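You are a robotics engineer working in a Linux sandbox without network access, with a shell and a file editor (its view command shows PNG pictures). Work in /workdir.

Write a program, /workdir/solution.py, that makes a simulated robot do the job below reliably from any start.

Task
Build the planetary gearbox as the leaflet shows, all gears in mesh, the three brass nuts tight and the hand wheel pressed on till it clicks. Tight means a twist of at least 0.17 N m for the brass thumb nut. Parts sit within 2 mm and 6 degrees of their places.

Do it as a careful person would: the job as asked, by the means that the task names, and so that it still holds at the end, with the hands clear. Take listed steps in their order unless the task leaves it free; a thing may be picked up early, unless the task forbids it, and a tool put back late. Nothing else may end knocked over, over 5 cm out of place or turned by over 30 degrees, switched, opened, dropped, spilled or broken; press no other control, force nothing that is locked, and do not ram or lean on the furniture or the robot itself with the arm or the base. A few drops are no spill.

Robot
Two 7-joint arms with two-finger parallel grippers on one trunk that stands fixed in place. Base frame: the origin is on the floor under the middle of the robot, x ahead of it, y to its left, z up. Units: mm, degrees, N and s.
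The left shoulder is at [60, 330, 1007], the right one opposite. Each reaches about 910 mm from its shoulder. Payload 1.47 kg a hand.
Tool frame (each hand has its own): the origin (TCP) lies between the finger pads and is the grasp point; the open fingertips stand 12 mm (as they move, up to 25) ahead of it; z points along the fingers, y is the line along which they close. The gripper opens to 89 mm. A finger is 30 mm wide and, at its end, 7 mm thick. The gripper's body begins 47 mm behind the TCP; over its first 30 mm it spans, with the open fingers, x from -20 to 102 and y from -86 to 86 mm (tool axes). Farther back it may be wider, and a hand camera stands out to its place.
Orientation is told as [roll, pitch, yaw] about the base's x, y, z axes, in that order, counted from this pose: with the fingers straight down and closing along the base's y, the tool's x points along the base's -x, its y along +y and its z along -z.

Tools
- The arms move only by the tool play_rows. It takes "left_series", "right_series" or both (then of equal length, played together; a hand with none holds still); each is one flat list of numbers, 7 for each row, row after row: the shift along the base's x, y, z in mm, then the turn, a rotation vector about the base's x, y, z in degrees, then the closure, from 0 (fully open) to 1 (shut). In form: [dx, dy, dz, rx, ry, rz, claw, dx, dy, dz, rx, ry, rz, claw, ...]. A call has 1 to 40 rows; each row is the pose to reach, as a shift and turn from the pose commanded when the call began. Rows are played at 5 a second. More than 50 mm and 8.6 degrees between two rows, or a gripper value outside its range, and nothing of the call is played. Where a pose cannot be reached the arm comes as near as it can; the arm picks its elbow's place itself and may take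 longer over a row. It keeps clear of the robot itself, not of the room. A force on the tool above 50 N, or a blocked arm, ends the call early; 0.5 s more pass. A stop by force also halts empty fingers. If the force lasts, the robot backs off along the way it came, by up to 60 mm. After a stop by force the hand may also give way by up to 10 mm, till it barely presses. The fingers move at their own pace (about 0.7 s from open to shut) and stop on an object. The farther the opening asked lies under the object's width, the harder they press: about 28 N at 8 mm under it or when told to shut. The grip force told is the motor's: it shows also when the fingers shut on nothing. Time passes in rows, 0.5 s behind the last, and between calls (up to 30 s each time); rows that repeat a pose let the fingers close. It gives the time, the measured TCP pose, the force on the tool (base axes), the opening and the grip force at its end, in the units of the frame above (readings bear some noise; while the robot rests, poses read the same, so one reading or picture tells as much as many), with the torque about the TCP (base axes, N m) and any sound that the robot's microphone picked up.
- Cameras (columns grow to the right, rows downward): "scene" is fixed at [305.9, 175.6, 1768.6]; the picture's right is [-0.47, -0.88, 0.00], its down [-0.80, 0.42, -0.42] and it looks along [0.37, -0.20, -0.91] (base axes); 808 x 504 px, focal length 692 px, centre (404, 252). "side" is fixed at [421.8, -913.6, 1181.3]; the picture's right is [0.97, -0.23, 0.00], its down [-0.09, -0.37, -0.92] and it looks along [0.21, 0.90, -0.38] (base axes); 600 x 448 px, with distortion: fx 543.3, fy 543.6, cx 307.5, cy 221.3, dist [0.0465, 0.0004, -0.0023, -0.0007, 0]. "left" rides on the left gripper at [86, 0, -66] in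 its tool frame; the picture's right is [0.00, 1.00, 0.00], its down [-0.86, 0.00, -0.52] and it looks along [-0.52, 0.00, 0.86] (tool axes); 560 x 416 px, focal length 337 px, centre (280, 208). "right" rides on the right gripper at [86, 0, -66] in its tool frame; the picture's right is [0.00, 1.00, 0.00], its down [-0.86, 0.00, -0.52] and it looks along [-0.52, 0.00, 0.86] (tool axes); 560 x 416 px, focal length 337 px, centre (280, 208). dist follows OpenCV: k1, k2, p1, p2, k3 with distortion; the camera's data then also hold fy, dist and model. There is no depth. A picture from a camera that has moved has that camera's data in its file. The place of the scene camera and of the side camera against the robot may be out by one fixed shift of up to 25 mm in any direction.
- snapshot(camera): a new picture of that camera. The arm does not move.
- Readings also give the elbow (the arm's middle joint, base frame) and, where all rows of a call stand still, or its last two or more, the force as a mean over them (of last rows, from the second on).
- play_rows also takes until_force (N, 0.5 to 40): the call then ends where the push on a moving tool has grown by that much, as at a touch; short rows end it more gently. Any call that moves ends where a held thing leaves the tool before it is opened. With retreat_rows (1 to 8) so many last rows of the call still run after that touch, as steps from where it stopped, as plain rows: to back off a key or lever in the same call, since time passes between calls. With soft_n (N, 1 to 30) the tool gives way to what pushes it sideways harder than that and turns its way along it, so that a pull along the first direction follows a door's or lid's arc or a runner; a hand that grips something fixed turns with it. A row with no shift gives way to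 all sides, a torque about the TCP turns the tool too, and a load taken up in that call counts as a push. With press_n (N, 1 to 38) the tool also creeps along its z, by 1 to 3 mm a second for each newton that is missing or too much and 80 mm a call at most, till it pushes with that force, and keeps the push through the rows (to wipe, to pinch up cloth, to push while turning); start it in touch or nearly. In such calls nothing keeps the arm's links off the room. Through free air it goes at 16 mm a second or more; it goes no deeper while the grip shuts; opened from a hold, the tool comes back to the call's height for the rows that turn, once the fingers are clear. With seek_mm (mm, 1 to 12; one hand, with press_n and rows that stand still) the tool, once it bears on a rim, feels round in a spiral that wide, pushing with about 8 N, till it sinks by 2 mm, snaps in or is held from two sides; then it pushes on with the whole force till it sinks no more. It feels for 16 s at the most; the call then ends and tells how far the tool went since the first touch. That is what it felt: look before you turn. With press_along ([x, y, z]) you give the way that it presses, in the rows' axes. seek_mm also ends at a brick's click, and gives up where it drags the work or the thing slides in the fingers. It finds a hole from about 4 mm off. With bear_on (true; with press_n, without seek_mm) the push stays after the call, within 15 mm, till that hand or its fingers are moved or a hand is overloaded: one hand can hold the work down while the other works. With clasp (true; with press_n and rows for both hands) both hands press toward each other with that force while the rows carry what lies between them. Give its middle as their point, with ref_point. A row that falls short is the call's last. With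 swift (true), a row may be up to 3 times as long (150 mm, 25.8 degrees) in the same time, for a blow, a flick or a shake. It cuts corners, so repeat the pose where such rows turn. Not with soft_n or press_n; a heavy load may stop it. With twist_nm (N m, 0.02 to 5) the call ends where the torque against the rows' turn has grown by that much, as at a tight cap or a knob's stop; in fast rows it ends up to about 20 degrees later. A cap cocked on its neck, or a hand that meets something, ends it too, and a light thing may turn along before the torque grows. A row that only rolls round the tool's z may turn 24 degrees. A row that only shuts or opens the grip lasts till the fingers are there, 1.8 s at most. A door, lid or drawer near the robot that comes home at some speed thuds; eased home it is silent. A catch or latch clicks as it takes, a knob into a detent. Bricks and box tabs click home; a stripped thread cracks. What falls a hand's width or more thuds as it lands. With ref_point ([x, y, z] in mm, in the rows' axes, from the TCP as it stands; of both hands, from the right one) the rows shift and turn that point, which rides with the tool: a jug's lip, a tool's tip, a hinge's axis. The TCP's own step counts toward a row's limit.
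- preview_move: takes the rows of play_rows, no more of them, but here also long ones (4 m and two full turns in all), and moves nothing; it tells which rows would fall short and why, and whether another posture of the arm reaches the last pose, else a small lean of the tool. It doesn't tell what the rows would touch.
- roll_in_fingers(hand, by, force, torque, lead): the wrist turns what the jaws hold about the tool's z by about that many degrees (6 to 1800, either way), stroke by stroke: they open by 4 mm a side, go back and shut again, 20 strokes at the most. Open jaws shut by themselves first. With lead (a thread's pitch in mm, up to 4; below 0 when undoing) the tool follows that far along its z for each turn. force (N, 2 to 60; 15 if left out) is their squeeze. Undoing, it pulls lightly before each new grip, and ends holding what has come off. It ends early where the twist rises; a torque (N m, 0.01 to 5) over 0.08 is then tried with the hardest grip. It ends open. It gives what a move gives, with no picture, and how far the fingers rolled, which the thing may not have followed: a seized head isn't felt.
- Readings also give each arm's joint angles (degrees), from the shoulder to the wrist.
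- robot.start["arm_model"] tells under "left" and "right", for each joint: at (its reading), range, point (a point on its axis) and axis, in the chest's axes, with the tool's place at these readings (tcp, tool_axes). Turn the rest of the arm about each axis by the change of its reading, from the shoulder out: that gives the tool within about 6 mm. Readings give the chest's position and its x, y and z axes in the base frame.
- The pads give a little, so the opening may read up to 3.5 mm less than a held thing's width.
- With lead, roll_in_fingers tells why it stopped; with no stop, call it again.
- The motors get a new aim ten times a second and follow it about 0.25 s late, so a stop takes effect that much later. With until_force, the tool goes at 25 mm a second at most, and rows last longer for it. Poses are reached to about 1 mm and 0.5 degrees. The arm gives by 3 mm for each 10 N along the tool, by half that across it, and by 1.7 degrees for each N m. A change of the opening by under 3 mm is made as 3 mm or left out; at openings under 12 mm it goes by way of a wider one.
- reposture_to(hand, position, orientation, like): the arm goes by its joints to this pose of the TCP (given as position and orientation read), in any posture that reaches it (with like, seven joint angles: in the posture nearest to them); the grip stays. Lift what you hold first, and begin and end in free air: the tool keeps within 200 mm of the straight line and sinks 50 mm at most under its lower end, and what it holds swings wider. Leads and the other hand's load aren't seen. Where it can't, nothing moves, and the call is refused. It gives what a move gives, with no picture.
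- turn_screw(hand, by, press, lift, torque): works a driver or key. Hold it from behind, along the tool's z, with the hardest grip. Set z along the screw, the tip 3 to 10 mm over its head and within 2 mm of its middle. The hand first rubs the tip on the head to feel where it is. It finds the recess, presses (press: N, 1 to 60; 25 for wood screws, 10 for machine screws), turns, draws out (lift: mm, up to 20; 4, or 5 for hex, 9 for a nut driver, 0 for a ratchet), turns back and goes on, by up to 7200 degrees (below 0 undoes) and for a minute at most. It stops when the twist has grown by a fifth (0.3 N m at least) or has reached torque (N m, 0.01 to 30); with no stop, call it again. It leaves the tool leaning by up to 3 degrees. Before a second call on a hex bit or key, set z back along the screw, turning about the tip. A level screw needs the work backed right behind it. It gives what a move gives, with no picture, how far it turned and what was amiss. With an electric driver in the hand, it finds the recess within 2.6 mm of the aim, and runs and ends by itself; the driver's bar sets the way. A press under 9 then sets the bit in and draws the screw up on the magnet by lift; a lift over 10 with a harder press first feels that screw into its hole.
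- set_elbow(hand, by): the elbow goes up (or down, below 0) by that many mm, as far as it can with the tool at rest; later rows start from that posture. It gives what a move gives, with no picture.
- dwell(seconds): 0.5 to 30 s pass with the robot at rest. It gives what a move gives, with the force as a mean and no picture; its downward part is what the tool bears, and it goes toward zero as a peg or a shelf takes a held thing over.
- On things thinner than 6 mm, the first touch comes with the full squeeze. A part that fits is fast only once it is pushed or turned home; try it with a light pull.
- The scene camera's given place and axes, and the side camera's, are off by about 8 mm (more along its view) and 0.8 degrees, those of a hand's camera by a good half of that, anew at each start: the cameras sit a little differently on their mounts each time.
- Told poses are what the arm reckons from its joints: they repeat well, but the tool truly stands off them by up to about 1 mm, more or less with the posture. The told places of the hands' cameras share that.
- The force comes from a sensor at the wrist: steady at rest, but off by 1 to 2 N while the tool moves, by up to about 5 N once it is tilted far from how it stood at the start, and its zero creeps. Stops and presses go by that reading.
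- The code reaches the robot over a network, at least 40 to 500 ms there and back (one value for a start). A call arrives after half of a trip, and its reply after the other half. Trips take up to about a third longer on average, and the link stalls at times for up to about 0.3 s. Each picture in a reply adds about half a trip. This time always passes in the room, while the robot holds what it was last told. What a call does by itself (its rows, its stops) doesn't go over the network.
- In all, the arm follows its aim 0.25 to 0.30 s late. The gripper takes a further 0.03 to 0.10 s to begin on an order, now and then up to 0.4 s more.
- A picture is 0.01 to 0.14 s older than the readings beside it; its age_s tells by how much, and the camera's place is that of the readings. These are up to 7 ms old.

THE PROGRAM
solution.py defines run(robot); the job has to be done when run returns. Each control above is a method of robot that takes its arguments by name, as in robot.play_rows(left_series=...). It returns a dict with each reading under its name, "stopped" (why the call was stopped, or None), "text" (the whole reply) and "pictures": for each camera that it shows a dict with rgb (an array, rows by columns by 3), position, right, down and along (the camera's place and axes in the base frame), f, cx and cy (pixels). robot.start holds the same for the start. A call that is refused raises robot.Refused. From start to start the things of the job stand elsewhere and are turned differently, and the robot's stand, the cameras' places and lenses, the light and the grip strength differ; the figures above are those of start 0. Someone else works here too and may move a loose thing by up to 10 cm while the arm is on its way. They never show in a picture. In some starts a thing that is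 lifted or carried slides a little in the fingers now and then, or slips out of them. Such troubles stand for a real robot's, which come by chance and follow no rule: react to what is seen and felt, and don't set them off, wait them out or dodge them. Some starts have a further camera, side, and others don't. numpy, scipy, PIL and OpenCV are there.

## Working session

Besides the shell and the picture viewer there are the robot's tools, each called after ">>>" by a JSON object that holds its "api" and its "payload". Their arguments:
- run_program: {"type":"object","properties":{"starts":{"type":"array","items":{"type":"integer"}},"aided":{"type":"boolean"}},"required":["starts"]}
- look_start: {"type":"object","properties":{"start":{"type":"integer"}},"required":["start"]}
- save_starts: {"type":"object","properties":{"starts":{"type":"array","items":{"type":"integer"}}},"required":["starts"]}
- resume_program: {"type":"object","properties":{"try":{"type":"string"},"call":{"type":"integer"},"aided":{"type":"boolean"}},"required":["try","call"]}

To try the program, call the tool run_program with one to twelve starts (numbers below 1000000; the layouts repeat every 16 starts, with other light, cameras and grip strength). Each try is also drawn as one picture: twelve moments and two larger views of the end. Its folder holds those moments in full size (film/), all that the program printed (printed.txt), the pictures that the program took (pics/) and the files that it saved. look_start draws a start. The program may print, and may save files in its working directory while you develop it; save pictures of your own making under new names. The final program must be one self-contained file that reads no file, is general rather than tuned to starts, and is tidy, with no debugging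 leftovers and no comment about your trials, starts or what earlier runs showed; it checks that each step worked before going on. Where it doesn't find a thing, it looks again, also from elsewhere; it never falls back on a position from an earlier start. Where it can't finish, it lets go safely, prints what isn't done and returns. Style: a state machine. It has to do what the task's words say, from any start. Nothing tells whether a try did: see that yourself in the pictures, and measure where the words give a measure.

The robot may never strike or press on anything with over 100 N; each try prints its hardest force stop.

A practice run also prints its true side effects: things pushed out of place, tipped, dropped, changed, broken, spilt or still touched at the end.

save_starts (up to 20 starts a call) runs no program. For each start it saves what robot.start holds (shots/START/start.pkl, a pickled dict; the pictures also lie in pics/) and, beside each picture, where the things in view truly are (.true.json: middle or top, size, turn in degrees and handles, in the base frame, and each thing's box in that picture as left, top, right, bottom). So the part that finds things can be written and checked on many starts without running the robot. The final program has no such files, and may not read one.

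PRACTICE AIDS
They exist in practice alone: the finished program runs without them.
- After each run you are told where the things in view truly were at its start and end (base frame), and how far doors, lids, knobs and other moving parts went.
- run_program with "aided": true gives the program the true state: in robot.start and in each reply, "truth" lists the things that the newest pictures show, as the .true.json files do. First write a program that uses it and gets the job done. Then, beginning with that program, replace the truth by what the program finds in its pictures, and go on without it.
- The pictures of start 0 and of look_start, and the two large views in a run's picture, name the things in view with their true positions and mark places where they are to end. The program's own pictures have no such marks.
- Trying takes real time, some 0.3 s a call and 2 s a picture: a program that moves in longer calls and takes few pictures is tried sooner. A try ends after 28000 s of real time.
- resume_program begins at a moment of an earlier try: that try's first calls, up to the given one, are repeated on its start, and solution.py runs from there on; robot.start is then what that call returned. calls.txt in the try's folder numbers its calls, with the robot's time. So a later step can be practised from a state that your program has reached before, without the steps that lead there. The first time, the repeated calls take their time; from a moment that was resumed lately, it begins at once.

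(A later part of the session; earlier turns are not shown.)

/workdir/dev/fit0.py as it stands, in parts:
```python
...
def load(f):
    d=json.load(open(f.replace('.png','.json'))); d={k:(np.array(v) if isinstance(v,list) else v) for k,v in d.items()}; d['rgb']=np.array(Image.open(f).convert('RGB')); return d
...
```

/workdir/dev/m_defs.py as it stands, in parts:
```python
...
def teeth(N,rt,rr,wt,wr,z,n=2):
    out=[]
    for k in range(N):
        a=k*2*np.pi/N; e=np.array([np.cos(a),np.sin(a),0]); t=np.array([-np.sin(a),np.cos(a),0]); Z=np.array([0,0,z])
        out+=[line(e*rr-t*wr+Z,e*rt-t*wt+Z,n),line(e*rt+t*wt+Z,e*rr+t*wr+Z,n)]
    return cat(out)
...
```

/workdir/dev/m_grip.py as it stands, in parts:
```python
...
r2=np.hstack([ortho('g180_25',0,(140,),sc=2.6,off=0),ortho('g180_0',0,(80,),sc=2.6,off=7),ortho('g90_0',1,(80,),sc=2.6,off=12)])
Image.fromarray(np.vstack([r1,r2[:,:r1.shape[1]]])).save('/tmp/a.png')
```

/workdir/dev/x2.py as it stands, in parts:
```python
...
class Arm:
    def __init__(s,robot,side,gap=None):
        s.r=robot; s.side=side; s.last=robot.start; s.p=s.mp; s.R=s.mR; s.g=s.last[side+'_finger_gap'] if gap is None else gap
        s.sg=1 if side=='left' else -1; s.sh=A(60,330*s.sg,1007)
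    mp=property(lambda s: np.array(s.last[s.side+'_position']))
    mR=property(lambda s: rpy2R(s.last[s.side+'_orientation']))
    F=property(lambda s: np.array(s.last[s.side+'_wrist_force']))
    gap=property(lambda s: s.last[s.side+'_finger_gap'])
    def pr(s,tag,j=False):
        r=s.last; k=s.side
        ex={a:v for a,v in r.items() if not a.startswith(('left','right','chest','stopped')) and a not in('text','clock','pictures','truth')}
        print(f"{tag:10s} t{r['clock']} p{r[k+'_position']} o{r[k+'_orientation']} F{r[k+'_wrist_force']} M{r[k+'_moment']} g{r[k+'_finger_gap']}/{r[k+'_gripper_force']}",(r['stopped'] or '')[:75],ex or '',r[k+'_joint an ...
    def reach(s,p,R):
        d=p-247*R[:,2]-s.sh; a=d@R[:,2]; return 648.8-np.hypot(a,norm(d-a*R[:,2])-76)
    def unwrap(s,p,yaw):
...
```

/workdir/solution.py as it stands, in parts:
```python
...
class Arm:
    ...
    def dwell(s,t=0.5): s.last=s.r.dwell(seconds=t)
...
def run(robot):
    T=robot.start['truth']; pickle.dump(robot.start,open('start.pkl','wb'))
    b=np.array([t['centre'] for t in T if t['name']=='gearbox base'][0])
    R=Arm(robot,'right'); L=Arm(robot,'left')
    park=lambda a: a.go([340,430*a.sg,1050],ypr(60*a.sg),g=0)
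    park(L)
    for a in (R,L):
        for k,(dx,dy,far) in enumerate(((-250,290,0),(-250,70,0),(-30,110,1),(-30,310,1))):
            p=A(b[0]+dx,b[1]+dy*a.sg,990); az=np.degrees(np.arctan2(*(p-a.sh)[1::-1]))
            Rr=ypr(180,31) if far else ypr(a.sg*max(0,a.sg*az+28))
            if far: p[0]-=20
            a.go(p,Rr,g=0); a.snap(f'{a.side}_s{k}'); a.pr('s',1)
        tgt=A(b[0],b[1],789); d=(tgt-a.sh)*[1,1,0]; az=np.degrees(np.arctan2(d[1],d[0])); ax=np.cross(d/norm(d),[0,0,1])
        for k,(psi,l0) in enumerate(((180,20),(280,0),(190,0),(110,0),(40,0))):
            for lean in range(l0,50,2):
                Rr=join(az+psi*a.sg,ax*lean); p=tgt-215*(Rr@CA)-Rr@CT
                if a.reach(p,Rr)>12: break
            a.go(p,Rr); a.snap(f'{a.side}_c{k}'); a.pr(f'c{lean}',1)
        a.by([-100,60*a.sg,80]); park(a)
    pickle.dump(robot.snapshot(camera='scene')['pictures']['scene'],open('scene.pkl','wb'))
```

```bash
mkdir -p /workdir/dev/src && cd /workdir/dev/src && cat > 10_geom.py <<'E'
import itertools

import cv2
import numpy as np
from scipy.spatial.transform import Rotation

# ---------------------------------------------------------------- geometry
# Lengths are in mm and angles in degrees. A pose is a 4 x 4 matrix.

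norm = np.linalg.norm
UP = np.array([0.0, 0.0, 1.0])
FLAT = np.array([1.0, 1.0, 0.0])
FINGERS_DOWN = np.diag([-1.0, 1.0, -1.0])


def vec(*values):
    return np.array(values, float)


def unit(v):
    return v / max(norm(v), 1e-9)


def wrap(angle, period=360.0):
    return (angle + period / 2) % period - period / 2


def bearing_of(v):
    return np.degrees(np.arctan2(v[1], v[0]))


def polar(radius, angle, z=0.0):
    return vec(radius * np.cos(np.radians(angle)), radius * np.sin(np.radians(angle)), z)


def turn(rotvec):
    return cv2.Rodrigues(np.radians(np.asarray(rotvec, float)))[0]


def rotvec_of(matrix):
    return Rotation.from_matrix(matrix).as_rotvec(degrees=True)


def frame(place=(0, 0, 0), axes=None):
    pose = np.eye(4)
    pose[:3, 3] = place
    if axes is not None:
        pose[:3, :3] = axes
    return pose


def spin(angle):
    return frame(axes=turn(UP * angle))


def shifted(pose, shift):
    return frame(pose[:3, 3] + shift, pose[:3, :3])


def inverse(pose):
    return frame(-pose[:3, 3] @ pose[:3, :3], pose[:3, :3].T)


def carry(pose, points):
    return points @ pose[:3, :3].T + pose[:3, 3]


def swing_to(axis):
    """The shortest turn, as a rotation vector, that brings the vertical onto an axis."""
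    side = vec(-axis[1], axis[0], 0)
    angle = np.degrees(np.arctan2(norm(side), axis[2]))
    return angle * (unit(side) if norm(side) > 1e-9 else vec(1, 0, 0))


def split(axes):
    """Axes as a heading about the vertical and a swing away from it."""
    swing = swing_to(axes[:, 2])
    return bearing_of((turn(-swing) @ axes)[:, 0]), swing


def join(heading, swing=(0, 0, 0)):
    return turn(swing) @ turn(UP * heading)


def heading_of(pose):
    return split(pose[:3, :3])[0]


def tilt_of(pose):
    return np.degrees(np.arccos(np.clip(pose[2, 2], -1, 1)))


def tool_axes(yaw, swing=(0, 0, 0)):
    return join(yaw, swing) @ FINGERS_DOWN


def angle_between(a, b):
    return np.degrees(np.arccos(np.clip(unit(a) @ unit(b), -1, 1)))
E
cat > 20_models.py <<'E'
# ---------------------------------------------------------------- shapes of the parts

STUD_CIRCLE = 46.15
PIN_CIRCLE = 21.65
TOOTH_PITCH = 30.0


def thirds(radius):
    return [polar(radius, angle) for angle in (0, 120, 240)]


class Shape:
    """A part's edges and solid cylinders. Its origin is the middle of its foot, z is its axis."""

    def __init__(self, name, height, period=None, reversible=False):
        self.name = name
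        self.height = height
        self.period = period
        self.reversible = reversible
        self.points = np.zeros((0, 3))
        self.tangents = np.zeros((0, 3))
        self.walls = []
        self.solids = np.zeros((0, 6))
        self.skin = np.zeros((0, 3))

    def add(self, points, tangents):
        self.points = np.vstack([self.points, points])
        self.tangents = np.vstack([self.tangents, tangents])

    def circle(self, radius, z, at=(0, 0), count=None, phase=0.0):
        count = count or int(np.clip(radius * 3, 10, 80))
        a = (np.arange(count) + phase) * 2 * np.pi / count
        self.add(np.c_[at[0] + radius * np.cos(a), at[1] + radius * np.sin(a), 0 * a + z],
                 np.c_[-np.sin(a), np.cos(a), 0 * a])

    def line(self, start, end, count):
        steps = (np.arange(count)[:, None] + 0.5) / count
        self.add(start + (end - start) * steps, np.tile(unit(end - start), (count, 1)))

    def flanks(self, teeth, tip, root, z, count):
        """Both flanks of each tooth; tip and root are (radius, half width)."""
        for k, side in itertools.product(range(teeth), (1, -1)):
            axes = turn(UP * 360 * k / teeth)
            self.line(axes @ vec(tip[0], side * tip[1], z), axes @ vec(root[0], side * root[1], z), count)

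    def wall(self, radius, low, high, at=(0, 0)):
        """A round wall, whose outline depends on where it is seen from."""
        count = int(np.clip((high - low) / 2, 3, 14))
        self.walls += [(at[0], at[1], radius, z) for z in np.linspace(low, high, count)]

    def solid(self, radius, low, high, at=(0, 0), hole=0.0, core=None):
        """A cylinder of the part. Only its core hides things, where it has teeth."""
        self.solids = np.vstack([self.solids, [at[0], at[1], core or radius, hole, low, high]])
        count = max(6, int(radius * 2.5))
        rim = np.array([polar(1, a) for a in np.arange(count) * 360 / count])
        rings = [(radius, z) for z in np.linspace(low, high, 2 + int((high - low) / 4))]
        rings += [(r, high) for r in np.arange(radius - 4, hole, -4)]
        self.skin = np.vstack([self.skin] + [rim * r + vec(at[0], at[1], z) for r, z in rings])

    def edges_from(self, eye):
        """Edge points and their directions as seen from an eye given in the part's frame."""
        if not self.walls:
            return self.points, self.tangents
        x, y, radius, z = np.array(self.walls).T
        toward = np.arctan2(eye[1] - y, eye[0] - x)
        spread = np.arccos(np.minimum(1, radius / np.hypot(eye[0] - x, eye[1] - y)))
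        outline = [np.c_[x + radius * np.cos(a), y + radius * np.sin(a), z]
                   for a in (toward + spread, toward - spread)]
        return np.vstack([self.points] + outline), np.vstack([self.tangents, np.tile(UP, (2 * len(x), 1))])

    def hides(self, points, eye, margin=-0.25):
        """Which points, given in the part's frame, the part hides from the eye."""
        x, y, radius, hole, low, high = self.solids.T[:, :, None]
        sight = eye - points
        rise = np.where(abs(sight[:, 2]) < 1e-6, 1e-6, sight[:, 2])
        ends = np.clip([(low - margin - points[:, 2]) / rise, (high + margin - points[:, 2]) / rise], 0, 1)
        first, last = ends.min(0), ends.max(0)
        dx, dy = points[:, 0] - x, points[:, 1] - y
        nearest = -(dx * sight[:, 0] + dy * sight[:, 1]) / (sight[:, 0] ** 2 + sight[:, 1] ** 2 + 1e-9)
        at_first, at_last, closest = (np.hypot(dx + sight[:, 0] * t, dy + sight[:, 1] * t)
                                      for t in (first, last, np.clip(nearest, first, last)))
        through_hole = (hole > 0) & (np.maximum(at_first, at_last) <= hole - margin)
        return ((last > first) & (closest < radius + margin) & ~through_hole).any(0)

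    @property
    def radius(self):
        return norm(self.skin[:, :2], axis=1).max()

    def middle(self, pose):
        return carry(pose, UP * self.height / 2)

    def reversed(self, pose):
        return pose @ frame(UP * self.height, turn((180, 0, 0)))


def gear_teeth(shape, height, faces):
    for z in faces:
        shape.flanks(12, (12.0, 0.02), (9.5, 1.31), z, 3)
        shape.circle(11.4, z, count=12)
        shape.circle(8.6, z, count=12, phase=0.5)
    shape.solid(12.6, 0, height, hole=3.3 if shape.reversible else 0, core=10.5)


def make_base():
    shape = Shape("base", 85.0, period=360)
    corners = [vec(x, y, 10) for x, y in ((59.4, 59.4), (-59.4, 59.4), (-59.4, -59.4), (59.4, -59.4))]
    for k in range(4):
        shape.line(corners[k - 1], corners[k], 24)
    shape.circle(40.45, 35.2)
    shape.circle(16.1, 35.2)
    shape.solid(40.5, 27, 35.2, hole=16.1)
    for at in thirds(STUD_CIRCLE):
        shape.wall(2.78, 41, 79, at)
        shape.wall(7.8, 12, 31, at)
        shape.circle(2.0, 85, at)
        shape.solid(2.8, 33, 84.5, at)
        shape.solid(7.8, 10, 33, at)
    grid = np.linspace(-60, 60, 31)
    shape.skin = np.vstack([shape.skin, [(x, y, 10) for x in grid for y in grid if max(abs(x), abs(y)) > 47]])
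    return shape


def make_bearing(name, height, radius, seal, hole):
    shape = Shape(name, height, reversible=True)
    for z, rim in ((0, 0.3), (height, height - 0.3)):
        shape.circle(radius, rim)
        for r in (*seal, hole):
            shape.circle(r, z)
    shape.wall(radius, 1, height - 1)
    shape.solid(radius, 0.2, height - 0.2, hole=hole)
    return shape


def make_carrier(name, height, disc):
    shape = Shape(name, height, period=120)
    for z in disc:
        shape.circle(29.05, z)
    shape.solid(29.05, *disc)
    for at in thirds(PIN_CIRCLE):
        shape.wall(3.0, disc[1] + 1, height - 1.5, at)
        shape.circle(2.1, height, at)
        shape.solid(3.0, disc[1], height - 0.5, at)
    if name == "middle carrier":
        shape.solid(12.6, 0, disc[0], core=10.5)
    else:
        shape.wall(7.4, 1, disc[0] - 1)
        shape.solid(7.4, 0, disc[0])
    return shape


def make_planet():
    shape = Shape("planet", 11.0, period=TOOTH_PITCH, reversible=True)
    gear_teeth(shape, 11.0, (0, 11.0))
    for z in (0, 11.0):
        shape.circle(3.7, z, count=20)
    return shape


def make_sun():
    shape = Shape("input sun", 49.0, period=TOOTH_PITCH)
    gear_teeth(shape, 11.5, (0, 11.5))
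    shape.wall(3.9, 14, 46)
    shape.circle(2.9, 49, count=16)
    shape.solid(3.95, 11.5, 48.5)
    return shape


def add_lugs(shape, height):
    for at in thirds(STUD_CIRCLE):
        for z in (0, height):
            shape.circle(7.85, z, at)
        shape.circle(3.4, height, at, count=14)
        shape.solid(7.85, 0, height, at, hole=3.4)


def make_ring():
    shape = Shape("ring", 18.0, period=120, reversible=True)
    for z in (0, 18.0):
        shape.circle(40.4, z)
    shape.flanks(36, (31.0, 0.0), (34.0, 1.8), 18.0, 2)
    shape.circle(30.7, 18.0, count=36)
    shape.circle(34.45, 18.0, count=36, phase=0.5)
    shape.solid(40.4, 0, 18.0, hole=31.0)
    add_lugs(shape, 18.0)
    return shape


def make_cover():
    shape = Shape("cover", 15.0, period=120)
    for radius, z in ((40.3, 0), (40.3, 5.8), (15.8, 15), (11.1, 15), (5.8, 9)):
        shape.circle(radius, z)
    shape.solid(40.3, 0, 5.8)
    shape.solid(15.8, 5.8, 15, hole=11.1)
    add_lugs(shape, 5.8)
    return shape


def make_nut():
    shape = Shape("nut", 14.2)
    for radius, z in ((11.15, 14.2), (3.15, 14.2), (11.6, 4.9), (6.0, 0), (3.15, 0)):
        shape.circle(radius, z, count=36 if radius > 7 else 16)
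    shape.wall(11.8, 6, 12.7)
    shape.wall(6.0, 0.8, 4.2)
    shape.solid(11.9, 4.9, 14.2, hole=3.15, core=11.15)
    shape.solid(6.0, 0, 4.9, hole=3.15)
    return shape


def make_tube(name, height, radius, hole):
    shape = Shape(name, height, reversible=True)
    for z in (0, height):
        shape.circle(radius, z, count=32)
        shape.circle(hole, z, count=20)
    shape.wall(radius, 1, height - 1)
    shape.solid(radius, 0, height, hole=hole)
    return shape


def make_wheel():
    shape = Shape("hand wheel", 19.5, period=TOOTH_PITCH)
    for z in (10.2, 19.5):
        shape.flanks(12, (23.7, 0.3), (21.4, 4.6), z, 3)
    shape.circle(9.5, 0)
    shape.wall(9.5, 1, 9)
    shape.solid(23.7, 10.2, 19.5, core=21.4)
    shape.solid(9.5, 0, 10.2)
    return shape


BASE = make_base()
LARGE_BEARING = make_bearing("large bearing", 8.0, 15.85, (9.6, 13.8), 7.35)
SMALL_BEARING = make_bearing("small bearing", 7.0, 10.8, (5.55, 9.25), 3.9)
OUTPUT_CARRIER = make_carrier("output carrier", 34.0, (19.4, 24.2))
MIDDLE_CARRIER = make_carrier("middle carrier", 28.0, (12.3, 17.1))
PLANET = make_planet()
SUN = make_sun()
RING = make_ring()
COVER = make_cover()
NUT = make_nut()
SPACER = make_tube("spacer", 10.0, 7.4, 4.0)
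STAND = make_tube("stand", 20.0, 15.0, 7.8)
WHEEL = make_wheel()


def fingertip(gap):
    """How far the fingertips stand ahead of the TCP at an opening."""
    return np.interp(gap, (0, 12.8, 26.8, 44.8, 66.8, 78, 89), (25, 25.4, 25.1, 23.4, 19.6, 16.4, 12.2))


def gripper_boxes(gap):
    """The hand as boxes in the tool frame: an array of (low corner, high corner). The pads come first."""
    tip, y = fingertip(gap), gap / 2
    finger = [(15, y, y + 7, tip - 40, tip), (7.5, y + 7, y + 13, tip - 45, tip - 9),
              (13.5, y + 3, y + 19, tip - 53, tip - 39)]
    finger += [(7, y + 3, y + 19 + 10 * k, tip - 60 - 8 * k, tip - 37 - 7.5 * k) for k in (1, 2, 3)]
    boxes = [((-x, min(s * a, s * b), low), (x, max(s * a, s * b), high))
             for x, a, b, low, high in finger for s in (1, -1)]
    boxes += [((-28, -53, -110), (28, 53, -46)), ((-55, -45, -250), (45, 45, -80)),
              ((20, -48, -95), (104, 48, -53))]
    return np.array(boxes, float)
E
cat > 30_vision.py <<'E'
# ---------------------------------------------------------------- pictures and edge fitting


class View:
    """A picture with its camera's place, and the hand that took it."""

    def __init__(self, picture, mount=None, tool=None, gap=0.0):
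        self.rgb = picture["rgb"]
        self.focal = picture["f"]
        self.centre = vec(picture["cx"] - 0.5, picture["cy"] - 0.5)
        self.size = vec(self.rgb.shape[1], self.rgb.shape[0])
        u, _, vt = np.linalg.svd(np.array([picture["right"], picture["down"], picture["along"]]).T)
        self.told = frame(picture["position"], u @ vt)
        self.tool = tool
        self.gap = gap
        self.tone = cv2.GaussianBlur(np.sqrt(self.rgb.astype(np.float32) + 4) * 16, (0, 0), 0.6)
        self.remount(np.eye(4) if mount is None else mount)

    def remount(self, mount):
        pose = self.told @ mount
        self.axes, self.eye = pose[:3, :3], pose[:3, 3]

    def project(self, points):
        local = (points - self.eye) @ self.axes
        return self.focal * local[..., :2] / np.maximum(local[..., 2:], 1.0) + self.centre

    def rays(self, pixels):
        flat = (np.asarray(pixels, float) - self.centre) / self.focal
        return np.concatenate([flat, np.ones_like(flat[..., :1])], -1) @ self.axes.T

    def on_level(self, pixels, z):
        rays = self.rays(pixels)
        return self.eye + rays * (z - self.eye[2]) / rays[..., 2:]

    def behind_fingers(self, points, margin=1.0):
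        if self.tool is None:
            return np.zeros(len(points), bool)
        to_tool = inverse(self.tool)
        local, eye = carry(to_tool, points), carry(to_tool, self.eye)
        boxes = gripper_boxes(self.gap)[:-1, :, None] + vec(-margin, margin)[:, None, None]
        sight = eye - local
        ends = (boxes - local) / np.where(abs(sight) < 1e-6, 1e-6, sight)
        enter, leave = ends.min(1).max(-1), ends.max(1).min(-1)
        return ((leave > np.maximum(enter, 0)) & (enter < 1)).any(0)

    def shows(self, points, others=()):
        """Which points lie in the picture, hidden neither by the hand nor by other things."""
        pixels = self.project(points)
        seen = (pixels > 3).all(1) & (pixels < self.size - 4).all(1) & ~self.behind_fingers(points)
        for shape, pose in others:
            to_part = inverse(pose)
            seen &= ~shape.hides(carry(to_part, points), carry(to_part, self.eye), margin=0.3)
        return seen

    def outline(self, shape, pose, others=()):
        """The part's visible edge points, with their pixels and the edges' normals in the picture."""
        eye = carry(inverse(pose), self.eye)
        local, tangents = shape.edges_from(eye)
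        points = carry(pose, local)
        seen = ~shape.hides(local, eye) & self.shows(points, others)
        points, tangents = points[seen], tangents[seen] @ pose[:3, :3].T
        pixels = self.project(points)
        along = self.project(points + 0.1 * tangents) - pixels
        normals = along[:, ::-1] * (1, -1) / np.maximum(norm(along, axis=1), 1e-9)[:, None]
        return points, pixels, normals

    def sample(self, pixels):
        grid = pixels.astype(np.float32)
        return cv2.remap(self.tone, grid[..., 0], grid[..., 1], cv2.INTER_CUBIC, borderMode=cv2.BORDER_REPLICATE)

    def nearest_edges(self, pixels, normals, span):
        """For each pixel the offset of the likeliest edge along its normal, and that edge's weight."""
        steps = np.arange(-span - 1, span + 1.01, 0.5)
        profile = self.sample(pixels[:, None] + normals[:, None] * steps[:, None])
        slope = norm(profile[:, 2:] - profile[:, :-2], axis=2) / 1.73
        before, here, after = slope[:, :-2], slope[:, 1:-1], slope[:, 2:]
        peak = (here > before) & (here >= after) & (here > 3)
        offset = steps[2:-2] + 0.25 * (before - after) / np.minimum(before - 2 * here + after, -1e-6)
        merit = np.where(peak, np.minimum(here, 25) * np.exp(-0.5 * (offset / (0.6 * span)) ** 2), 0)
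        rows, best = np.arange(len(pixels)), merit.argmax(1)
        found = merit[rows, best] > 0
        return np.where(found, offset[rows, best], 0), np.where(found, np.minimum(here[rows, best], 20) / 20, 0)

    def pixel_gradient(self, points, normals):
        """How each point's pixel moves along its normal as the point moves in space."""
        local = (points - self.eye) @ self.axes
        depth = local[:, 2:]
        return (self.focal / depth * np.c_[normals, -(normals * local[:, :2]).sum(1)[:, None] / depth]) @ self.axes.T


FREE = vec(30, 30, 30, 60, 60, 60)
LEVEL = vec(30, 30, 0.3, 0.1, 0.1, 60)


def nudged(pose, pivot, basis, step):
    """The pose shifted and turned about a pivot by a step given in the basis' axes."""
    rotation = turn(basis @ step[3:])
    return frame(pivot + basis @ step[:3] + rotation @ (pose[:3, 3] - pivot), rotation @ pose[:3, :3])


def edge_equations(view, shape, pose, others, span):
    """Visible edge points with the rate, offset and weight of each one's pull."""
    points, pixels, normals = view.outline(shape, pose, others)
    if not len(points):
        return points, points, np.zeros(0), np.zeros(0)
    return (points, view.pixel_gradient(points, normals)) + view.nearest_edges(pixels, normals, span)


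def robust_step(rates, offsets, weights, span, slack, drift):
    """Least squares step with far edges played down, held back by a prior."""
    step = np.zeros(len(slack))
    prior = 1 / slack ** 2
    for scale in (0.5 * span, 0.3 * span, 0.2 * span):
        weighted = rates * (weights / (1 + ((offsets - rates @ step) / scale) ** 2))[:, None]
        step = np.linalg.solve(weighted.T @ rates + np.diag(prior), weighted.T @ offsets - prior * drift)
    return step


def fit(shape, pose, views, slack=FREE, spans=(6, 4, 3, 2, 2), others=(), basis=np.eye(3)):
    """Pull a part's pose onto the edges in the views. The slack is its freedom in the basis' axes."""
    drift = np.zeros(6)
    for span in spans:
        found = [edge_equations(view, shape, pose, others, span) for view in views]
        points, rates, offsets, weights = (np.concatenate(column) for column in zip(*found))
        pivot = shape.middle(pose)
        rates = np.c_[rates @ basis, np.radians(np.cross(points - pivot, rates) @ basis)]
        step = robust_step(rates, offsets, weights, span, slack, drift)
        pose, drift = nudged(pose, pivot, basis, step), drift + step
    return pose


def support(shape, pose, views, others=()):
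    """The share of the part's visible edges that the views confirm."""
    shares = []
    for view in views:
        _, pixels, normals = view.outline(shape, pose, others)
        if len(pixels):
            offset, weight = view.nearest_edges(pixels, normals, 2)
            shares += list(np.minimum(1, 3 * weight) * np.exp(-(offset / 0.9) ** 2))
    return np.sum(shares) / max(len(shares), 25)


def calibrate(views, pose, mount, others=(), spans=(12, 9, 6, 4, 3, 2, 2, 2)):
    """Fit the base's pose and the hand camera's true mount together."""
    slack = vec(30, 30, 3, 0.3, 0.3, 30, 6, 6, 6, 1, 1, 1)
    drift = np.zeros(12)
    for span in spans:
        found = []
        for view in views:
            view.remount(mount)
            points, rates, offsets, weights = edge_equations(view, BASE, pose, others, span)
            rates = np.c_[rates, np.radians(np.cross(points - pose[:3, 3], rates)),
                          -rates @ view.axes, -np.radians(np.cross(points - view.eye, rates) @ view.axes)]
            found.append((rates, offsets, weights))
        step = robust_step(*(np.concatenate(column) for column in zip(*found)), span, slack, drift)
        pose, drift = nudged(pose, pose[:3, 3], np.eye(3), step[:6]), drift + step
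        mount = mount @ frame(step[6:9], turn(step[9:]))
    for view in views:
        view.remount(mount)
    return pose, mount
E
cd /workdir/dev && cat > lib.py <<'E'
"""dev: load the sources as one module"""
import glob,pickle,sys,os,time,json
for _f in sorted(glob.glob('/workdir/dev/src/*.py')): exec(compile(open(_f).read(),_f,'exec'))
from PIL import Image
np.set_printoptions(suppress=True,precision=2,linewidth=200)
def lv(f,mount=None):
    p=pickle.load(open(f,'rb'))
    return View(p,p.get('mount') if mount is None else mount,frame(p['tcp'],p['R']) if 'tcp' in p else None,p.get('gap',0))
def ps(T): return f"{T[:3,3].round(2)} h{heading_of(T):.1f} t{tilt_of(T):.1f}"
def crop(v,c,half,size,items=(),others=(),text='',gam=0.75):
    sc=size/(2*half); c=v.project(np.array(c,float)); M=np.array([[sc,0,sc*(half-c[0])],[0,sc,sc*(half-c[1])]])
    im=cv2.warpAffine(v.rgb,M,(size,size),flags=cv2.INTER_CUBIC); im=(255*(im/255.)**gam).astype(np.uint8)
    for k,(sh,T) in enumerate(items):
        for q in v.outline(sh,T,[o for o in list(items)+list(others) if o[1] is not T])[1]@M[:,:2].T+M[:,2]: cv2.circle(im,(int(q[0]*4),int(q[1]*4)),3,[(255,0,255),(0,255,0),(0,255,255)][k%3],-1,cv2.LINE_AA,2)
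    cv2.putText(im,text,(3,12),0,0.42,(255,255,0),1); return im
def sheet(T,cols,out='/tmp/a.png'):
    T=list(T)
    while len(T)%cols: T.append(T[0]*0)
    Image.fromarray(np.vstack([np.hstack(T[i:i+cols]) for i in range(0,len(T),cols)])).save(out)
E
cat > t_cal.py <<'E'
from lib import *
for s in range(16,24):
    d=f'/workdir/runs/008_start{s}'; T=pickle.load(open(d+'/start.pkl','rb'))['truth']; b=T[0]['centre']
    for side in ('left','right'):
        if s==22 and side=='right': continue
        V=[lv(f'{d}/{side}_c{k}.pkl') for k in range(5)]; t=time.time()
        P,m=calibrate(V,frame((b[0],b[1],754)),np.eye(4),spans=(16,12,9,6,4,3,2,2,2))
        print(s,side,ps(shifted(P,-vec(b[0],b[1],754))),m[:3,3],rotvec_of(m[:3,:3]),[round(support(BASE,P,[v]),2) for v in V],round(time.time()-t,2))
        pickle.dump(m,open(f'{d}/mount_{side}.pkl','wb'))
E
python3 t_cal.py
```

```text
16 left [-0.18 -0.47  1.77] h-0.3 t0.1 [-1.16  1.96 -6.19] [ 0.19 -0.34  0.13] [np.float64(0.8), np.float64(0.77), np.float64(0.79), np.float64(0.81), np.float64(0.85)] 0.11
16 right [-0.46  0.04 -0.95] h-0.2 t0.1 [-1.73 -4.18 -4.96] [0.03 0.12 0.05] [np.float64(0.79), np.float64(0.73), np.float64(0.76), np.float64(0.79), np.float64(0.79)] 0.12
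17 left [-0.33 -0.52 -0.06] h0.1 t0.1 [1.14 1.79 2.77] [ 0.12 -0.15  0.42] [np.float64(0.85), np.float64(0.73), np.float64(0.82), np.float64(0.79), np.float64(0.81)] 0.15
17 right [-0.15  0.4   1.67] h0.4 t0.2 [ 0.43  0.39 -3.98] [ 0.3  -0.18 -0.18] [np.float64(0.71), np.float64(0.73), np.float64(0.77), np.float64(0.71), np.float64(0.78)] 0.25
18 left [ 0.81 -0.   -0.6 ] h0.1 t0.1 [-0.11  3.13 -1.73] [-0.59  0.09 -0.07] [np.float64(0.6), np.float64(0.65), np.float64(0.6), np.float64(0.64), np.float64(0.65)] 0.13
18 right [-0.31 -1.18 -1.62] h0.2 t0.2 [ 2.69 -4.17  1.37] [ 0.05 -0.04 -0.16] [np.float64(0.7), np.float64(0.66), np.float64(0.65), np.float64(0.69), np.float64(0.71)] 0.12
19 left [ 0.27 -0.24 -1.43] h-0.2 t0.2 [ 0.87 -3.85  2.35] [ 0.13  0.1  -0.06] [np.float64(0.65), np.float64(0.66), np.float64(0.62), np.float64(0.58), np.float64(0.67)] 0.11
19 right [-1.02 -1.31 -1.59] h-0.3 t0.3 [ 1.53 -2.46 10.86] [-0.6   0.14  0.14] [np.float64(0.71), np.float64(0.77), np.float64(0.7), np.float64(0.77), np.float64(0.76)] 0.14
20 left [-0.45  0.81  0.72] h0.1 t0.1 [-0.12 -1.17  2.6 ] [-0.62  0.06  0.12] [np.float64(0.78), np.float64(0.83), np.float64(0.81), np.float64(0.82), np.float64(0.81)] 0.14
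20 right [-0.05  0.67  2.12] h-0.3 t0.1 [ 2.65 -1.09 -2.22] [-0.08 -0.31 -0.24] [np.float64(0.82), np.float64(0.76), np.float64(0.79), np.float64(0.68), np.float64(0.77)] 0.14
21 left [-0.1  -0.15 -1.01] h0.6 t0.1 [-1.73  0.25 -1.82] [-0.27  0.43 -1.05] [np.float64(0.69), np.float64(0.79), np.float64(0.78), np.float64(0.77), np.float64(0.8)] 0.12
21 right [ 0.41 -0.33 -1.75] h-0.4 t0.1 [ 0.28 -1.61 -9.34] [-0.22 -0.   -0.03] [np.float64(0.73), np.float64(0.72), np.float64(0.68), np.float64(0.69), np.float64(0.68)] 0.14
22 left [ 0.26 -0.83 -4.02] h0.1 t0.2 [ 1.42 -4.8   8.14] [-0.26  0.52  0.18] [np.float64(0.81), np.float64(0.78), np.float64(0.75), np.float64(0.83), np.float64(0.8)] 0.13
23 left [0.54 0.82 1.06] h0.1 t0.0 [-4.01 -1.77 -1.15] [-0.02  0.59  0.26] [np.float64(0.8), np.float64(0.83), np.float64(0.78), np.float64(0.78), np.float64(0.82)] 0.14
23 right [-0.73 -0.75 -0.6 ] h-0.7 t0.1 [-0.13  2.15  0.88] [ 0.08 -0.73  0.54] [np.float64(0.82), np.float64(0.79), np.float64(0.75), np.float64(0.79), np.float64(0.81)] 0.14
```

```bash
cd /workdir/dev/src && python3 - <<'E'
s=open('10_geom.py').read()
s=s.replace("FINGERS_DOWN = np.diag([-1.0, 1.0, -1.0])\n","TOOL_AT_REST = np.diag([-1.0, 1.0, -1.0])\nHANGING = np.diag([1.0, -1.0, -1.0])\n")
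s=s.replace('''def tool_axes(yaw, swing=(0, 0, 0)):
    return join(yaw, swing) @ FINGERS_DOWN
''','''def tool_axes(heading, swing=(0, 0, 0)):
    """Axes of a hand that points down, its camera toward the heading, then swung."""
    return join(heading, swing) @ HANGING
''')
open('10_geom.py','w').write(s)
E
cat > 40_arm.py <<'E'
# ---------------------------------------------------------------- the arms

WIDEST = 89.0
WRIST_TO_TCP = 247.0
WRIST_OFFSET = 76.0
UPPER_ARM, FOREARM, FOREARM_BEND = 297.7, 351.2, 12.75


class Trouble(Exception):
    """A step did not go as planned."""


class Arm:
    """One arm with its hand and hand camera."""

    def __init__(self, robot, side):
        self.robot = robot
        self.side = side
        self.sign = 1 if side == "left" else -1
        self.reply = robot.start
        self.shoulder = vec(*robot.start["chest position"]) + robot.start["arm_model"][side]["point"][0]
        self.aim = self.pose
        self.opening = min(self.gap, WIDEST)
        self.mount = np.eye(4)
        self.camera = inverse(self.pose) @ View(robot.start["pictures"][side]).told

    def reading(self, name):
        return self.reply[f"{self.side}_{name}"]

    @property
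    def pose(self):
        axes = Rotation.from_euler("xyz", self.reading("orientation"), degrees=True).as_matrix()
        return frame(self.reading("position"), axes @ TOOL_AT_REST)

    @property
    def gap(self):
        return self.reading("finger_gap")

    @property
    def force(self):
        return vec(*self.reading("wrist_force"))

    def azimuth(self, place):
        return bearing_of(place - self.shoulder)

    def spare_reach(self, tool):
        wrist = tool[:3, 3] - WRIST_TO_TCP * tool[:3, 2] - self.shoulder
        along = wrist @ tool[:3, 2]
        return UPPER_ARM + FOREARM - np.hypot(along, norm(wrist - along * tool[:3, 2]) - WRIST_OFFSET)

    def reaches(self, tool, spare=10.0, roll=148.0):
        """Whether the arm takes this pose with its elbow up and its wrist clear of its limits."""
        if self.spare_reach(tool) < spare:
            return False
        z = tool[:3, 2]
        flange = tool[:3, 3] - WRIST_TO_TCP * z - self.shoulder
        forearm = unit(flange)
        for _ in range(3):
            wrist = flange - WRIST_OFFSET * unit(forearm - (forearm @ z) * z)
            cosine = (wrist @ wrist + FOREARM ** 2 - UPPER_ARM ** 2) / (2 * norm(wrist) * FOREARM)
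            droop = np.degrees(np.arccos(np.clip(cosine, -1, 1))) - FOREARM_BEND
            forearm = turn(unit(np.cross(UP, wrist)) * droop) @ unit(wrist)
        return (norm(wrist[:2]) > 230 and cosine < 0.995 and 22 < angle_between(forearm, z) < 150
                and angle_between(forearm - (forearm @ z) * z, tool[:3, 0]) < roll)

    def took(self, reply):
        """Keep the reply of a call that leaves the commanded pose where the tool stands."""
        self.reply = reply
        self.aim = self.pose
        return reply

    def play(self, poses, opening=None, **options):
        """Play the poses as rows. Tells whether the last one was reached."""
        self.opening = self.opening if opening is None else float(np.clip(opening, 0, WIDEST))
        rows = [float(value) for pose in poses for value in (
            *(pose[:3, 3] - self.aim[:3, 3]), *rotvec_of(pose[:3, :3] @ self.aim[:3, :3].T),
            1 - self.opening / WIDEST)]
        self.took(self.robot.play_rows(**{self.side + "_series": rows}, **options))
        miss = inverse(self.pose) @ poses[-1]
        arrived = (not self.reply["stopped"] and "press_n" not in options
                   and norm(miss[:3, 3]) < 6 and norm(rotvec_of(miss[:3, :3])) < 2.5)
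        if arrived:
            self.aim = poses[-1]
        return arrived

    def path(self, start, goal, stride=45.0, twist=8.0):
        """Poses along a straight line that turn the hand the way its wrist allows."""
        ends = []
        for pose in (start, goal):
            heading, swing = split(pose[:3, :3] @ HANGING)
            azimuth = self.azimuth(pose[:3, 3])
            ends.append(np.r_[pose[:3, 3], azimuth + wrap(heading - azimuth), swing])
        change = ends[1] - ends[0]
        count = int(np.ceil(max(1, norm(change[:3]) / stride, (abs(change[3]) + norm(change[4:])) / twist)))
        steps = [ends[0] + change * k / count for k in range(1, count + 1)]
        return [frame(step[:3], tool_axes(step[3], step[4:])) for step in steps]

    def follow(self, poses, opening=None, **options):
        return all(self.play(poses[k:k + 40], opening, **options) for k in range(0, len(poses), 40))

    def move(self, goal, opening=None, stride=45.0, **options):
        return self.follow(self.path(self.aim, goal, stride), opening, **options)

    def shift(self, shift, stride=45.0, **options):
        return self.move(shifted(self.aim, shift), stride=stride, **options)

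    def set_fingers(self, opening):
        self.play([self.aim] * 2, opening)

    def within_reach(self, tool):
        """The pose, drawn toward the shoulder as far as it has to be."""
        while self.spare_reach(tool) < 8:
            tool = shifted(tool, -3 * unit((tool[:3, 3] - self.shoulder) * FLAT))
        return tool

    def travel(self, goal, height, opening=None):
        """Go up to a height, across, and down to the goal."""
        corners = [self.aim]
        corners += [self.within_reach(shifted(pose, UP * (height - pose[2, 3])))
                    for pose in (self.aim, goal) if pose[2, 3] < height - 1]
        corners.append(goal)
        poses = [self.within_reach(pose) for a, b in zip(corners, corners[1:-1]) for pose in self.path(a, b)]
        poses += self.path(corners[-2], goal)
        if not self.follow(poses, opening):
            raise Trouble(f"the {self.side} arm did not arrive: {self.reply['stopped']}")

    def raise_elbow(self):
        if abs(self.reading("joint angles")[2]) > 25:
            self.reply = self.robot.set_elbow(hand=self.side, by=150)

    def rest_pose(self):
        place = self.shoulder + polar(450, 20 * self.sign, -10)
        return frame(place, tool_axes(self.azimuth(place)))

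    def reposture(self):
        """Go by the joints to the rest pose, with the elbow up and the wrist in the middle of its range."""
        pose = self.rest_pose()
        orientation = Rotation.from_matrix(pose[:3, :3] @ TOOL_AT_REST).as_euler("xyz", degrees=True)
        self.took(self.robot.reposture_to(hand=self.side, position=pose[:3, 3].tolist(),
                                          orientation=orientation.tolist(), like=[-20, -10, 0, 120, 0, 68, 0]))

    def look(self):
        picture = self.robot.snapshot(camera=self.side)["pictures"][self.side]
        return View(picture, self.mount, self.pose, self.gap)

    def viewpoint(self, target, distance, heading, swing=(0, 0, 0)):
        """The hand's pose that has the target in the middle of its camera's picture."""
        axes = tool_axes(heading, swing)
        return frame(target - axes @ carry(self.camera, UP * distance), axes)

    def lean(self, place, angle):
        """The swing that lets the fingers point away from the shoulder, which adds reach."""
        return angle * np.cross(unit((place - self.shoulder) * FLAT), UP)
E
cd /workdir/dev && cat > t_reach.py <<'E'
from lib import *
import re
s=pickle.load(open('/workdir/runs/008_start16/start.pkl','rb'))
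class R: start=s
A={k:Arm(R,k) for k in ('left','right')}
def fk(side,q):
    m=s['arm_model'][side]; T=np.eye(4)
    for a,p,at,qq in zip(m['axis'],m['point'],m['at'],q):
        Rr=turn(unit(vec(*a))*(qq-at)); p=vec(*p); T=T@frame(p-Rr@p,Rr)
    return frame(s['chest position'])@T@frame(m['tcp'],np.array(m['tool_axes']).T)
src=open('/workdir/dev/src/40_arm.py').read()
for side in A:
  for q in ([-20,-10,0,120,0,68,0],[20,50,0,50,0,75,40],[20,20,0,100,0,40,-100],[20,30,0,90,40,60,140],[20,10,0,110,-50,50,-140],[20,60,0,30,0,80,0]):
    T=fk(side,q); a=A[side]; z=T[:3,2]; flange=T[:3,3]-247*z-a.shoulder; forearm=unit(flange)
    for _ in range(3):
        wrist=flange-76*unit(forearm-(forearm@z)*z); c=(wrist@wrist+FOREARM**2-UPPER_ARM**2)/(2*norm(wrist)*FOREARM)
        forearm=turn(unit(np.cross(UP,wrist))*(np.degrees(np.arccos(np.clip(c,-1,1)))-FOREARM_BEND))@unit(wrist)
    print(side,q,T[:3,3],round(a.spare_reach(T),1),round(c,4),round(angle_between(forearm,z),1),round(angle_between(forearm-(forearm@z)*z,T[:3,0]),1))
print(A['left'].rest_pose()[:3,3],A['left'].camera)
for i in range(16,24):
    s=pickle.load(open(f'/workdir/runs/008_start{i}/start.pkl','rb')); print(s['left_joint angles'],s['right_joint angles'],s['left_position'],s['right_position'])
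E
python3 t_reach.py
```

```text
left [-20, -10, 0, 120, 0, 68, 0] [ 467.4   478.32 1016.33] 217.5 0.7288 93.5 0.0
left [20, 50, 0, 50, 0, 75, 40] [723.39  88.51 932.73] 18.1 0.9764 100.5 40.0
left [20, 20, 0, 100, 0, 40, -100] [662.03 110.99 954.3 ] 140.4 0.8211 65.5 100.0
left [20, 30, 0, 90, 40, 60, 140] [607.59  10.51 919.2 ] 114.2 0.855 79.9 153.9
left [20, 10, 0, 110, -50, 50, -140] [642.36 232.34 995.81] 190.6 0.7636 67.8 157.1
left [20, 60, 0, 30, 0, 80, 0] [755.37  76.93 955.66] 1.5 0.9981 105.3 0.0
right [-20, -10, 0, 120, 0, 68, 0] [ 467.58 -478.23 1016.39] 217.4 0.7289 93.5 0.0
right [20, 50, 0, 50, 0, 75, 40] [723.5  -88.35 932.82] 18.0 0.9766 100.5 40.0
right [20, 20, 0, 100, 0, 40, -100] [ 662.   -110.81  954.35] 140.4 0.8211 65.5 100.0
right [20, 30, 0, 90, 40, 60, 140] [607.59 -10.42 919.22] 114.2 0.855 79.9 153.9
right [20, 10, 0, 110, -50, 50, -140] [ 642.32 -232.25  995.86] 190.6 0.7636 67.8 157.1
right [20, 60, 0, 30, 0, 80, 0] [755.45 -76.71 955.78] 1.3 0.9983 105.4 0.0
[482.86 483.91 997.  ] [[  0.    -0.86  -0.52  86.4 ]
 [  1.     0.    -0.     0.45]
 [  0.    -0.52   0.86 -66.8 ]
 [  0.     0.     0.     1.  ]]
[38.2, -19.8, -15.9, 127.4, -5.6, 71.8, -155.1] [83.4, -19.3, -51.6, 122.4, -15.9, 70.6, -141.2] [417.1, 200.4, 1019.5] [436.7, -151.3, 1004.0]
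[40.3, -12.4, -13.5, 115.0, -2.9, 77.2, -152.2] [79.9, -33.6, -47.1, 123.4, -24.3, 81.6, -138.1] [436.7, 151.7, 1056.4] [413.4, -208.4, 1044.6]
[62.2, -30.2, -24.0, 120.0, -11.8, 88.1, -138.4] [33.4, -6.4, -4.0, 112.9, -0.5, 73.6, -150.4] [355.2, 166.2, 1102.1] [448.8, -112.8, 1034.0]
[38.6, -18.2, -14.5, 117.7, -4.6, 80.0, -154.5] [83.1, -27.3, -48.8, 118.3, -20.6, 81.1, -139.0] [422.3, 188.5, 1071.1] [426.3, -180.1, 1054.9]
[35.9, -9.0, 4.0, 103.3, 0.6, 85.6, -140.3] [-57.0, -24.7, 44.7, 126.7, 18.0, 72.3, 159.4] [388.2, 52.0, 1109.3] [448.7, -363.3, 1008.1]
[65.3, -29.6, -41.2, 119.5, -19.1, 84.0, -149.9] [55.6, -10.0, -25.7, 112.9, -4.4, 76.1, -148.6] [425.3, 253.9, 1071.5] [444.4, -129.2, 1049.9]
[27.5, 1.1, 6.6, 109.5, -0.2, 69.5, -145.8] [70.1, -34.4, -60.3, 122.5, -30.1, 78.1, -158.4] [458.7, 59.8, 1004.5] [462.9, -360.7, 1011.0]
[37.7, -13.5, -0.1, 111.3, -0.1, 82.2, -142.3] [86.3, -48.2, -47.1, 115.1, -33.6, 100.3, -136.1] [383.5, 80.9, 1087.6] [404.4, -279.4, 1106.4]
```

```bash
cd /workdir/dev && sed -i 's/, -1, 1))) - FOREARM_BEND/, -1, 1))) + FOREARM_BEND/' src/40_arm.py && cat > xdev.py <<'E'
# ---- dev helpers
import pickle, traceback
np.set_printoptions(suppress=True, precision=2, linewidth=200)
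LOG=open('log.txt','w')
def log(*a): print(*a,file=LOG,flush=True)
def ps(T): return f"{T[:3,3].round(2)} h{heading_of(T):.1f} t{tilt_of(T):.1f}"
def st(a,tag,text=False):
    r=a.reply; log(f"  {tag} t{r['clock']} p{a.pose[:3,3]} F{a.force} M{a.reading('moment')} g{a.gap}/{a.reading('gripper_force')}",(r['stopped'] or '')[:60],{k:v for k,v in r.items() if not k.startswith(('left','right','chest','stopped','text','clock','pict','truth'))} or '')
    if text: log('    TEXT',r['text'].split('left_position')[0][:420].replace('\n',' | '))
def shot(a,tag):
    p=a.robot.snapshot(camera=a.side)['pictures'][a.side]; T=a.pose
    pickle.dump(dict(p,tcp=T[:3,3],R=T[:3,:3],gap=a.gap,mount=a.mount),open(tag+'.pkl','wb')); return View(p,a.mount,T,a.gap)
def view_of(a,target,dist,rho,spare=12):
    for lean in range(0,50,2):
        T=a.viewpoint(target,dist,a.azimuth(target)+rho,a.lean(target,lean))
        if a.reaches(T,spare,155): return T
def grasp_pose(part,width,zt,angle,beta=0,dx=0):
    """tool pose for a part pose"""
    Rr=turn(UP*angle)@turn((0,-beta,0))@HANGING
    return part@frame(UP*zt-Rr@vec(dx,0,fingertip(width)),Rr)
def settle_at(a,T,tag=''):
    goal=T
    for k in range(3):
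        a.follow(a.path(a.aim,shifted(goal,UP*5))+a.path(shifted(goal,UP*5),goal,2.5))
        e=(T[:3,3]-a.pose[:3,3])*FLAT
        log('   err',(T[:3,3]-a.pose[:3,3]),rotvec_of(T[:3,:3]@a.pose[:3,:3].T))
        if norm(e)<0.3: break
        goal=shifted(goal,e)
def locate(a,shape,guess,tag,rhos=(0,70),slack=LEVEL,dist=150,scan=None):
    c=shape.middle(guess); V=[]
    for k,rho in enumerate(rhos):
        a.travel(view_of(a,c,dist,rho),890,89); V.append(shot(a,f'{tag}{k}'))
    H=[fit(shape,guess@spin(s),V,slack,spans=(10,6,4,3,2,2)) for s in (scan or [0])]
    S=[support(shape,h,V) for h in H]; P=H[int(np.argmax(S))]
    log(tag,'found',ps(P),'sup',round(max(S),2),'moved',P[:3,3]-guess[:3,3]); return P
def pick(a,part,width,zt,angle,beta=0,dx=0,clear=12):
    G=grasp_pose(part,width,zt,angle,beta,dx); log('  grasp reach',a.reaches(G),round(a.spare_reach(G)))
    a.travel(shifted(G,UP*40),890,min(89,width+clear)); a.move(shifted(G,UP*4),until_force=8); settle_at(a,G)
    a.set_fingers(max(0,width-12)); st(a,'closed'); held=inverse(a.pose)@part
    a.shift(UP*30,stride=10); st(a,'lifted'); a.raise_elbow(); return held
def inhand(a,shape,held,v):
    P=fit(shape,v.tool@held,[v],vec(3,.3,1.5,.3,4,4),spans=(5,3,2,2),basis=v.tool[:3,:3]); h=inverse(v.tool)@P
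    log('  inhand d',shape.middle(h)-shape.middle(held),rotvec_of(h[:3,:3]@held[:3,:3].T),'sup',round(support(shape,P,[v]),2)); return h
def best_angle(a,angles,c,want=0): return min(angles,key=lambda x:abs(wrap(x-a.azimuth(c)-want)))
def put(a,shape,held,P,clear=10):
    G=P@inverse(held); a.travel(shifted(G,UP*12),max(800,G[2,3]+40)); a.move(shifted(G,-UP*4),stride=3,until_force=4); st(a,'put'); log('  put dz',(a.pose@held)[2,3]-P[2,3])
    a.set_fingers(a.gap+clear); a.shift(UP*60)
E
cat > exp1.py <<'E'
def run(robot):
    try: go(robot)
    except Exception: log(traceback.format_exc()); print('EXC')
def go(robot):
    T={}
    for t in robot.start['truth']: T.setdefault(t['name'],[]).append(t)
    def guess(n,k=0,z=None): t=T[n][k]; return frame((*t['centre'][:2],z or t['foot_top_z'][0]),join(t['yaw']))
    L,R=Arm(robot,'left'),Arm(robot,'right')
    for a in (L,R): a.reposture(); st(a,'rest'); log(a.reading('joint angles'))
    base=guess('gearbox base'); base[:3,:3]=np.eye(3); lev={}; B={}
    for a,spot in ((L,(650,30+60)),(R,(590,-120))):
        c=base[:3,3]+UP*35; V=[]
        for k,rho in enumerate((-110,0,110)): a.travel(view_of(a,c,215,rho),900,89); V.append(shot(a,f'cal{a.side}{k}'))
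        a.travel(a.viewpoint(c,215,a.azimuth(c),a.lean(c,30)),900); V.append(shot(a,f'cal{a.side}3'))
        P,m=calibrate(V,base,np.eye(4)); log(a.side,ps(P),m[:3,3],rotvec_of(m[:3,:3]))
        G=frame((*spot,754+25+8),tool_axes(a.azimuth(vec(*spot,0)))) if a is R else frame((640,130,787),tool_axes(-20))
        a.travel(G,900,0); a.dwell=robot.dwell(seconds=.5); a.shift(-UP*14,stride=1,until_force=2.5); st(a,'touch',True)
        a.play([a.aim]*2); st(a,'still'); a.shift(-UP*2); st(a,'more'); a.shift(-UP*2); st(a,'more')
        lev[a.side]=z=a.pose[2,3]-25+0.0*abs(a.force[2]); a.shift(UP*60)
        a.mount=m; B[a.side]=P
        a.travel(a.rest_pose(),950); a.raise_elbow()
    pickle.dump((L.mount,R.mount,B),open('state.pkl','wb'))
    # sun out of the way
    a=R; zr=B['right'][2,3]
    P=locate(a,SUN,guess('input sun gear',z=zr),'sun'); ang=best_angle(a,[-90,90],P[:3,3],-90)-heading_of(P)
    held=pick(a,P,7.8,25,ang); held=inhand(a,SUN,held,shot(a,'sunh')); put(a,SUN,held,shifted(P,(-15,-150,0)))
    held=pick(a,B['right'],81,22,0,beta=4,clear=9,dx=0) if 0 else None
    Pb=B['right']; G=grasp_pose(Pb,81,27,0,5); log(a.reaches(G),a.spare_reach(G))
    G=shifted(G,(2,0,0)); a.travel(shifted(G,UP*70),890,89); a.move(G,stride=10,until_force=10); st(a,'atbase'); a.set_fingers(60); st(a,'closed')
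    a.shift(UP*10,stride=4); st(a,'lifted'); a.shift(vec(-95,60,0),stride=15); st(a,'carried'); a.shift(-UP*14,stride=2,until_force=10); st(a,'down'); a.set_fingers(89); a.shift(UP*90,stride=15,until_force=10); st(a,'up')
    base=shifted(Pb,(-95,60,0)); P=locate(a,BASE,base,'base',dist=200,slack=FREE); a.travel(a.rest_pose(),950)
    P=locate(L,BASE,shifted(B['left'],(-95,60,0)),'baseL',dist=200,slack=FREE); L.travel(L.rest_pose(),950)
E
cat > mk.sh <<'E'
#!/bin/sh
# mk.sh expfile : build a dev solution.py
cd /workdir/dev; cat src/[1-4]*.py xdev.py "$@" > ../solution.py; python3 -c "compile(open('/workdir/solution.py').read(),'s','exec')"
E
chmod +x mk.sh; ./mk.sh exp1.py
```

```text
(no output)
```

>>> {"api": "run_program", "payload": {"starts": [0], "aided": true}}

```text
start 0: the program ran to its end; ended at 172 s after 68 calls; force stops 0; side effects: none; picture: runs/009_start0/film.png
truly, at the start (base frame, mm): gearbox base middle [715.0, -70.0, 796.0], turned -90.0 degrees; large bearing middle [638.0, -250.0, 758.0], turned -5.0 degrees; output carrier middle [812.0, -235.0, 771.0], turned -98.0 degrees; middle carrier middle [775.0, -430.0, 754.0], turned -84.0 degrees; planet gear middle [553.0, 82.0, 759.0], turned -173.0 degrees; planet gear middle [663.0, 179.0, 759.0], turned 100.0 degrees; planet gear middle [530.0, 135.0, 745.0], turned 161.0 degrees; planet gear middle [623.0, 272.0, 745.0], turned -153.0 degrees; planet gear middle [581.0, 228.0, 759.0], turned 10.0 degrees; planet gear middle [604.0, 80.0, 759.0], turned -5.0 degrees; ring gear middle [762.0, 293.0, 756.0], turned -24.0 degrees; ring gear middle [750.0, 130.0, 763.0], turned -1.0 degrees; input sun gear middle [602.0, -23.0, 778.0], turned 128.0 degrees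; gearbox cover middle [785.0, -328.0, 761.0], turned -90.0 degrees; small bearing middle [748.0, -192.0, 757.0], turned -41.0 degrees; shaft spacer middle [658.0, -204.0, 759.0], turned -68.0 degrees
truly, at the end (base frame, mm): gearbox base middle [620.0, -10.0, 796.0], turned -90.0 degrees; large bearing middle [638.0, -250.0, 758.0], turned -6.0 degrees; output carrier middle [812.0, -235.0, 771.0], turned -98.0 degrees; middle carrier middle [775.0, -430.0, 754.0], turned -84.0 degrees; planet gear middle [553.0, 82.0, 759.0], turned -173.0 degrees; planet gear middle [663.0, 179.0, 759.0], turned 100.0 degrees; planet gear middle [530.0, 135.0, 745.0], turned 161.0 degrees; planet gear middle [623.0, 272.0, 745.0], turned -153.0 degrees; planet gear middle [581.0, 228.0, 759.0], turned 10.0 degrees; planet gear middle [604.0, 80.0, 759.0], turned -5.0 degrees; ring gear middle [762.0, 293.0, 756.0], turned -24.0 degrees; ring gear middle [750.0, 130.0, 763.0], turned -1.0 degrees; input sun gear middle [588.0, -174.0, 778.0], turned 127.0 degrees; gearbox cover middle [785.0, -328.0, 761.0], turned -90.0 degrees; small bearing middle [748.0, -192.0, 757.0], turned -41.0 degrees; shaft spacer middle [658.0, -204.0, 759.0], turned -68.0 degrees
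```

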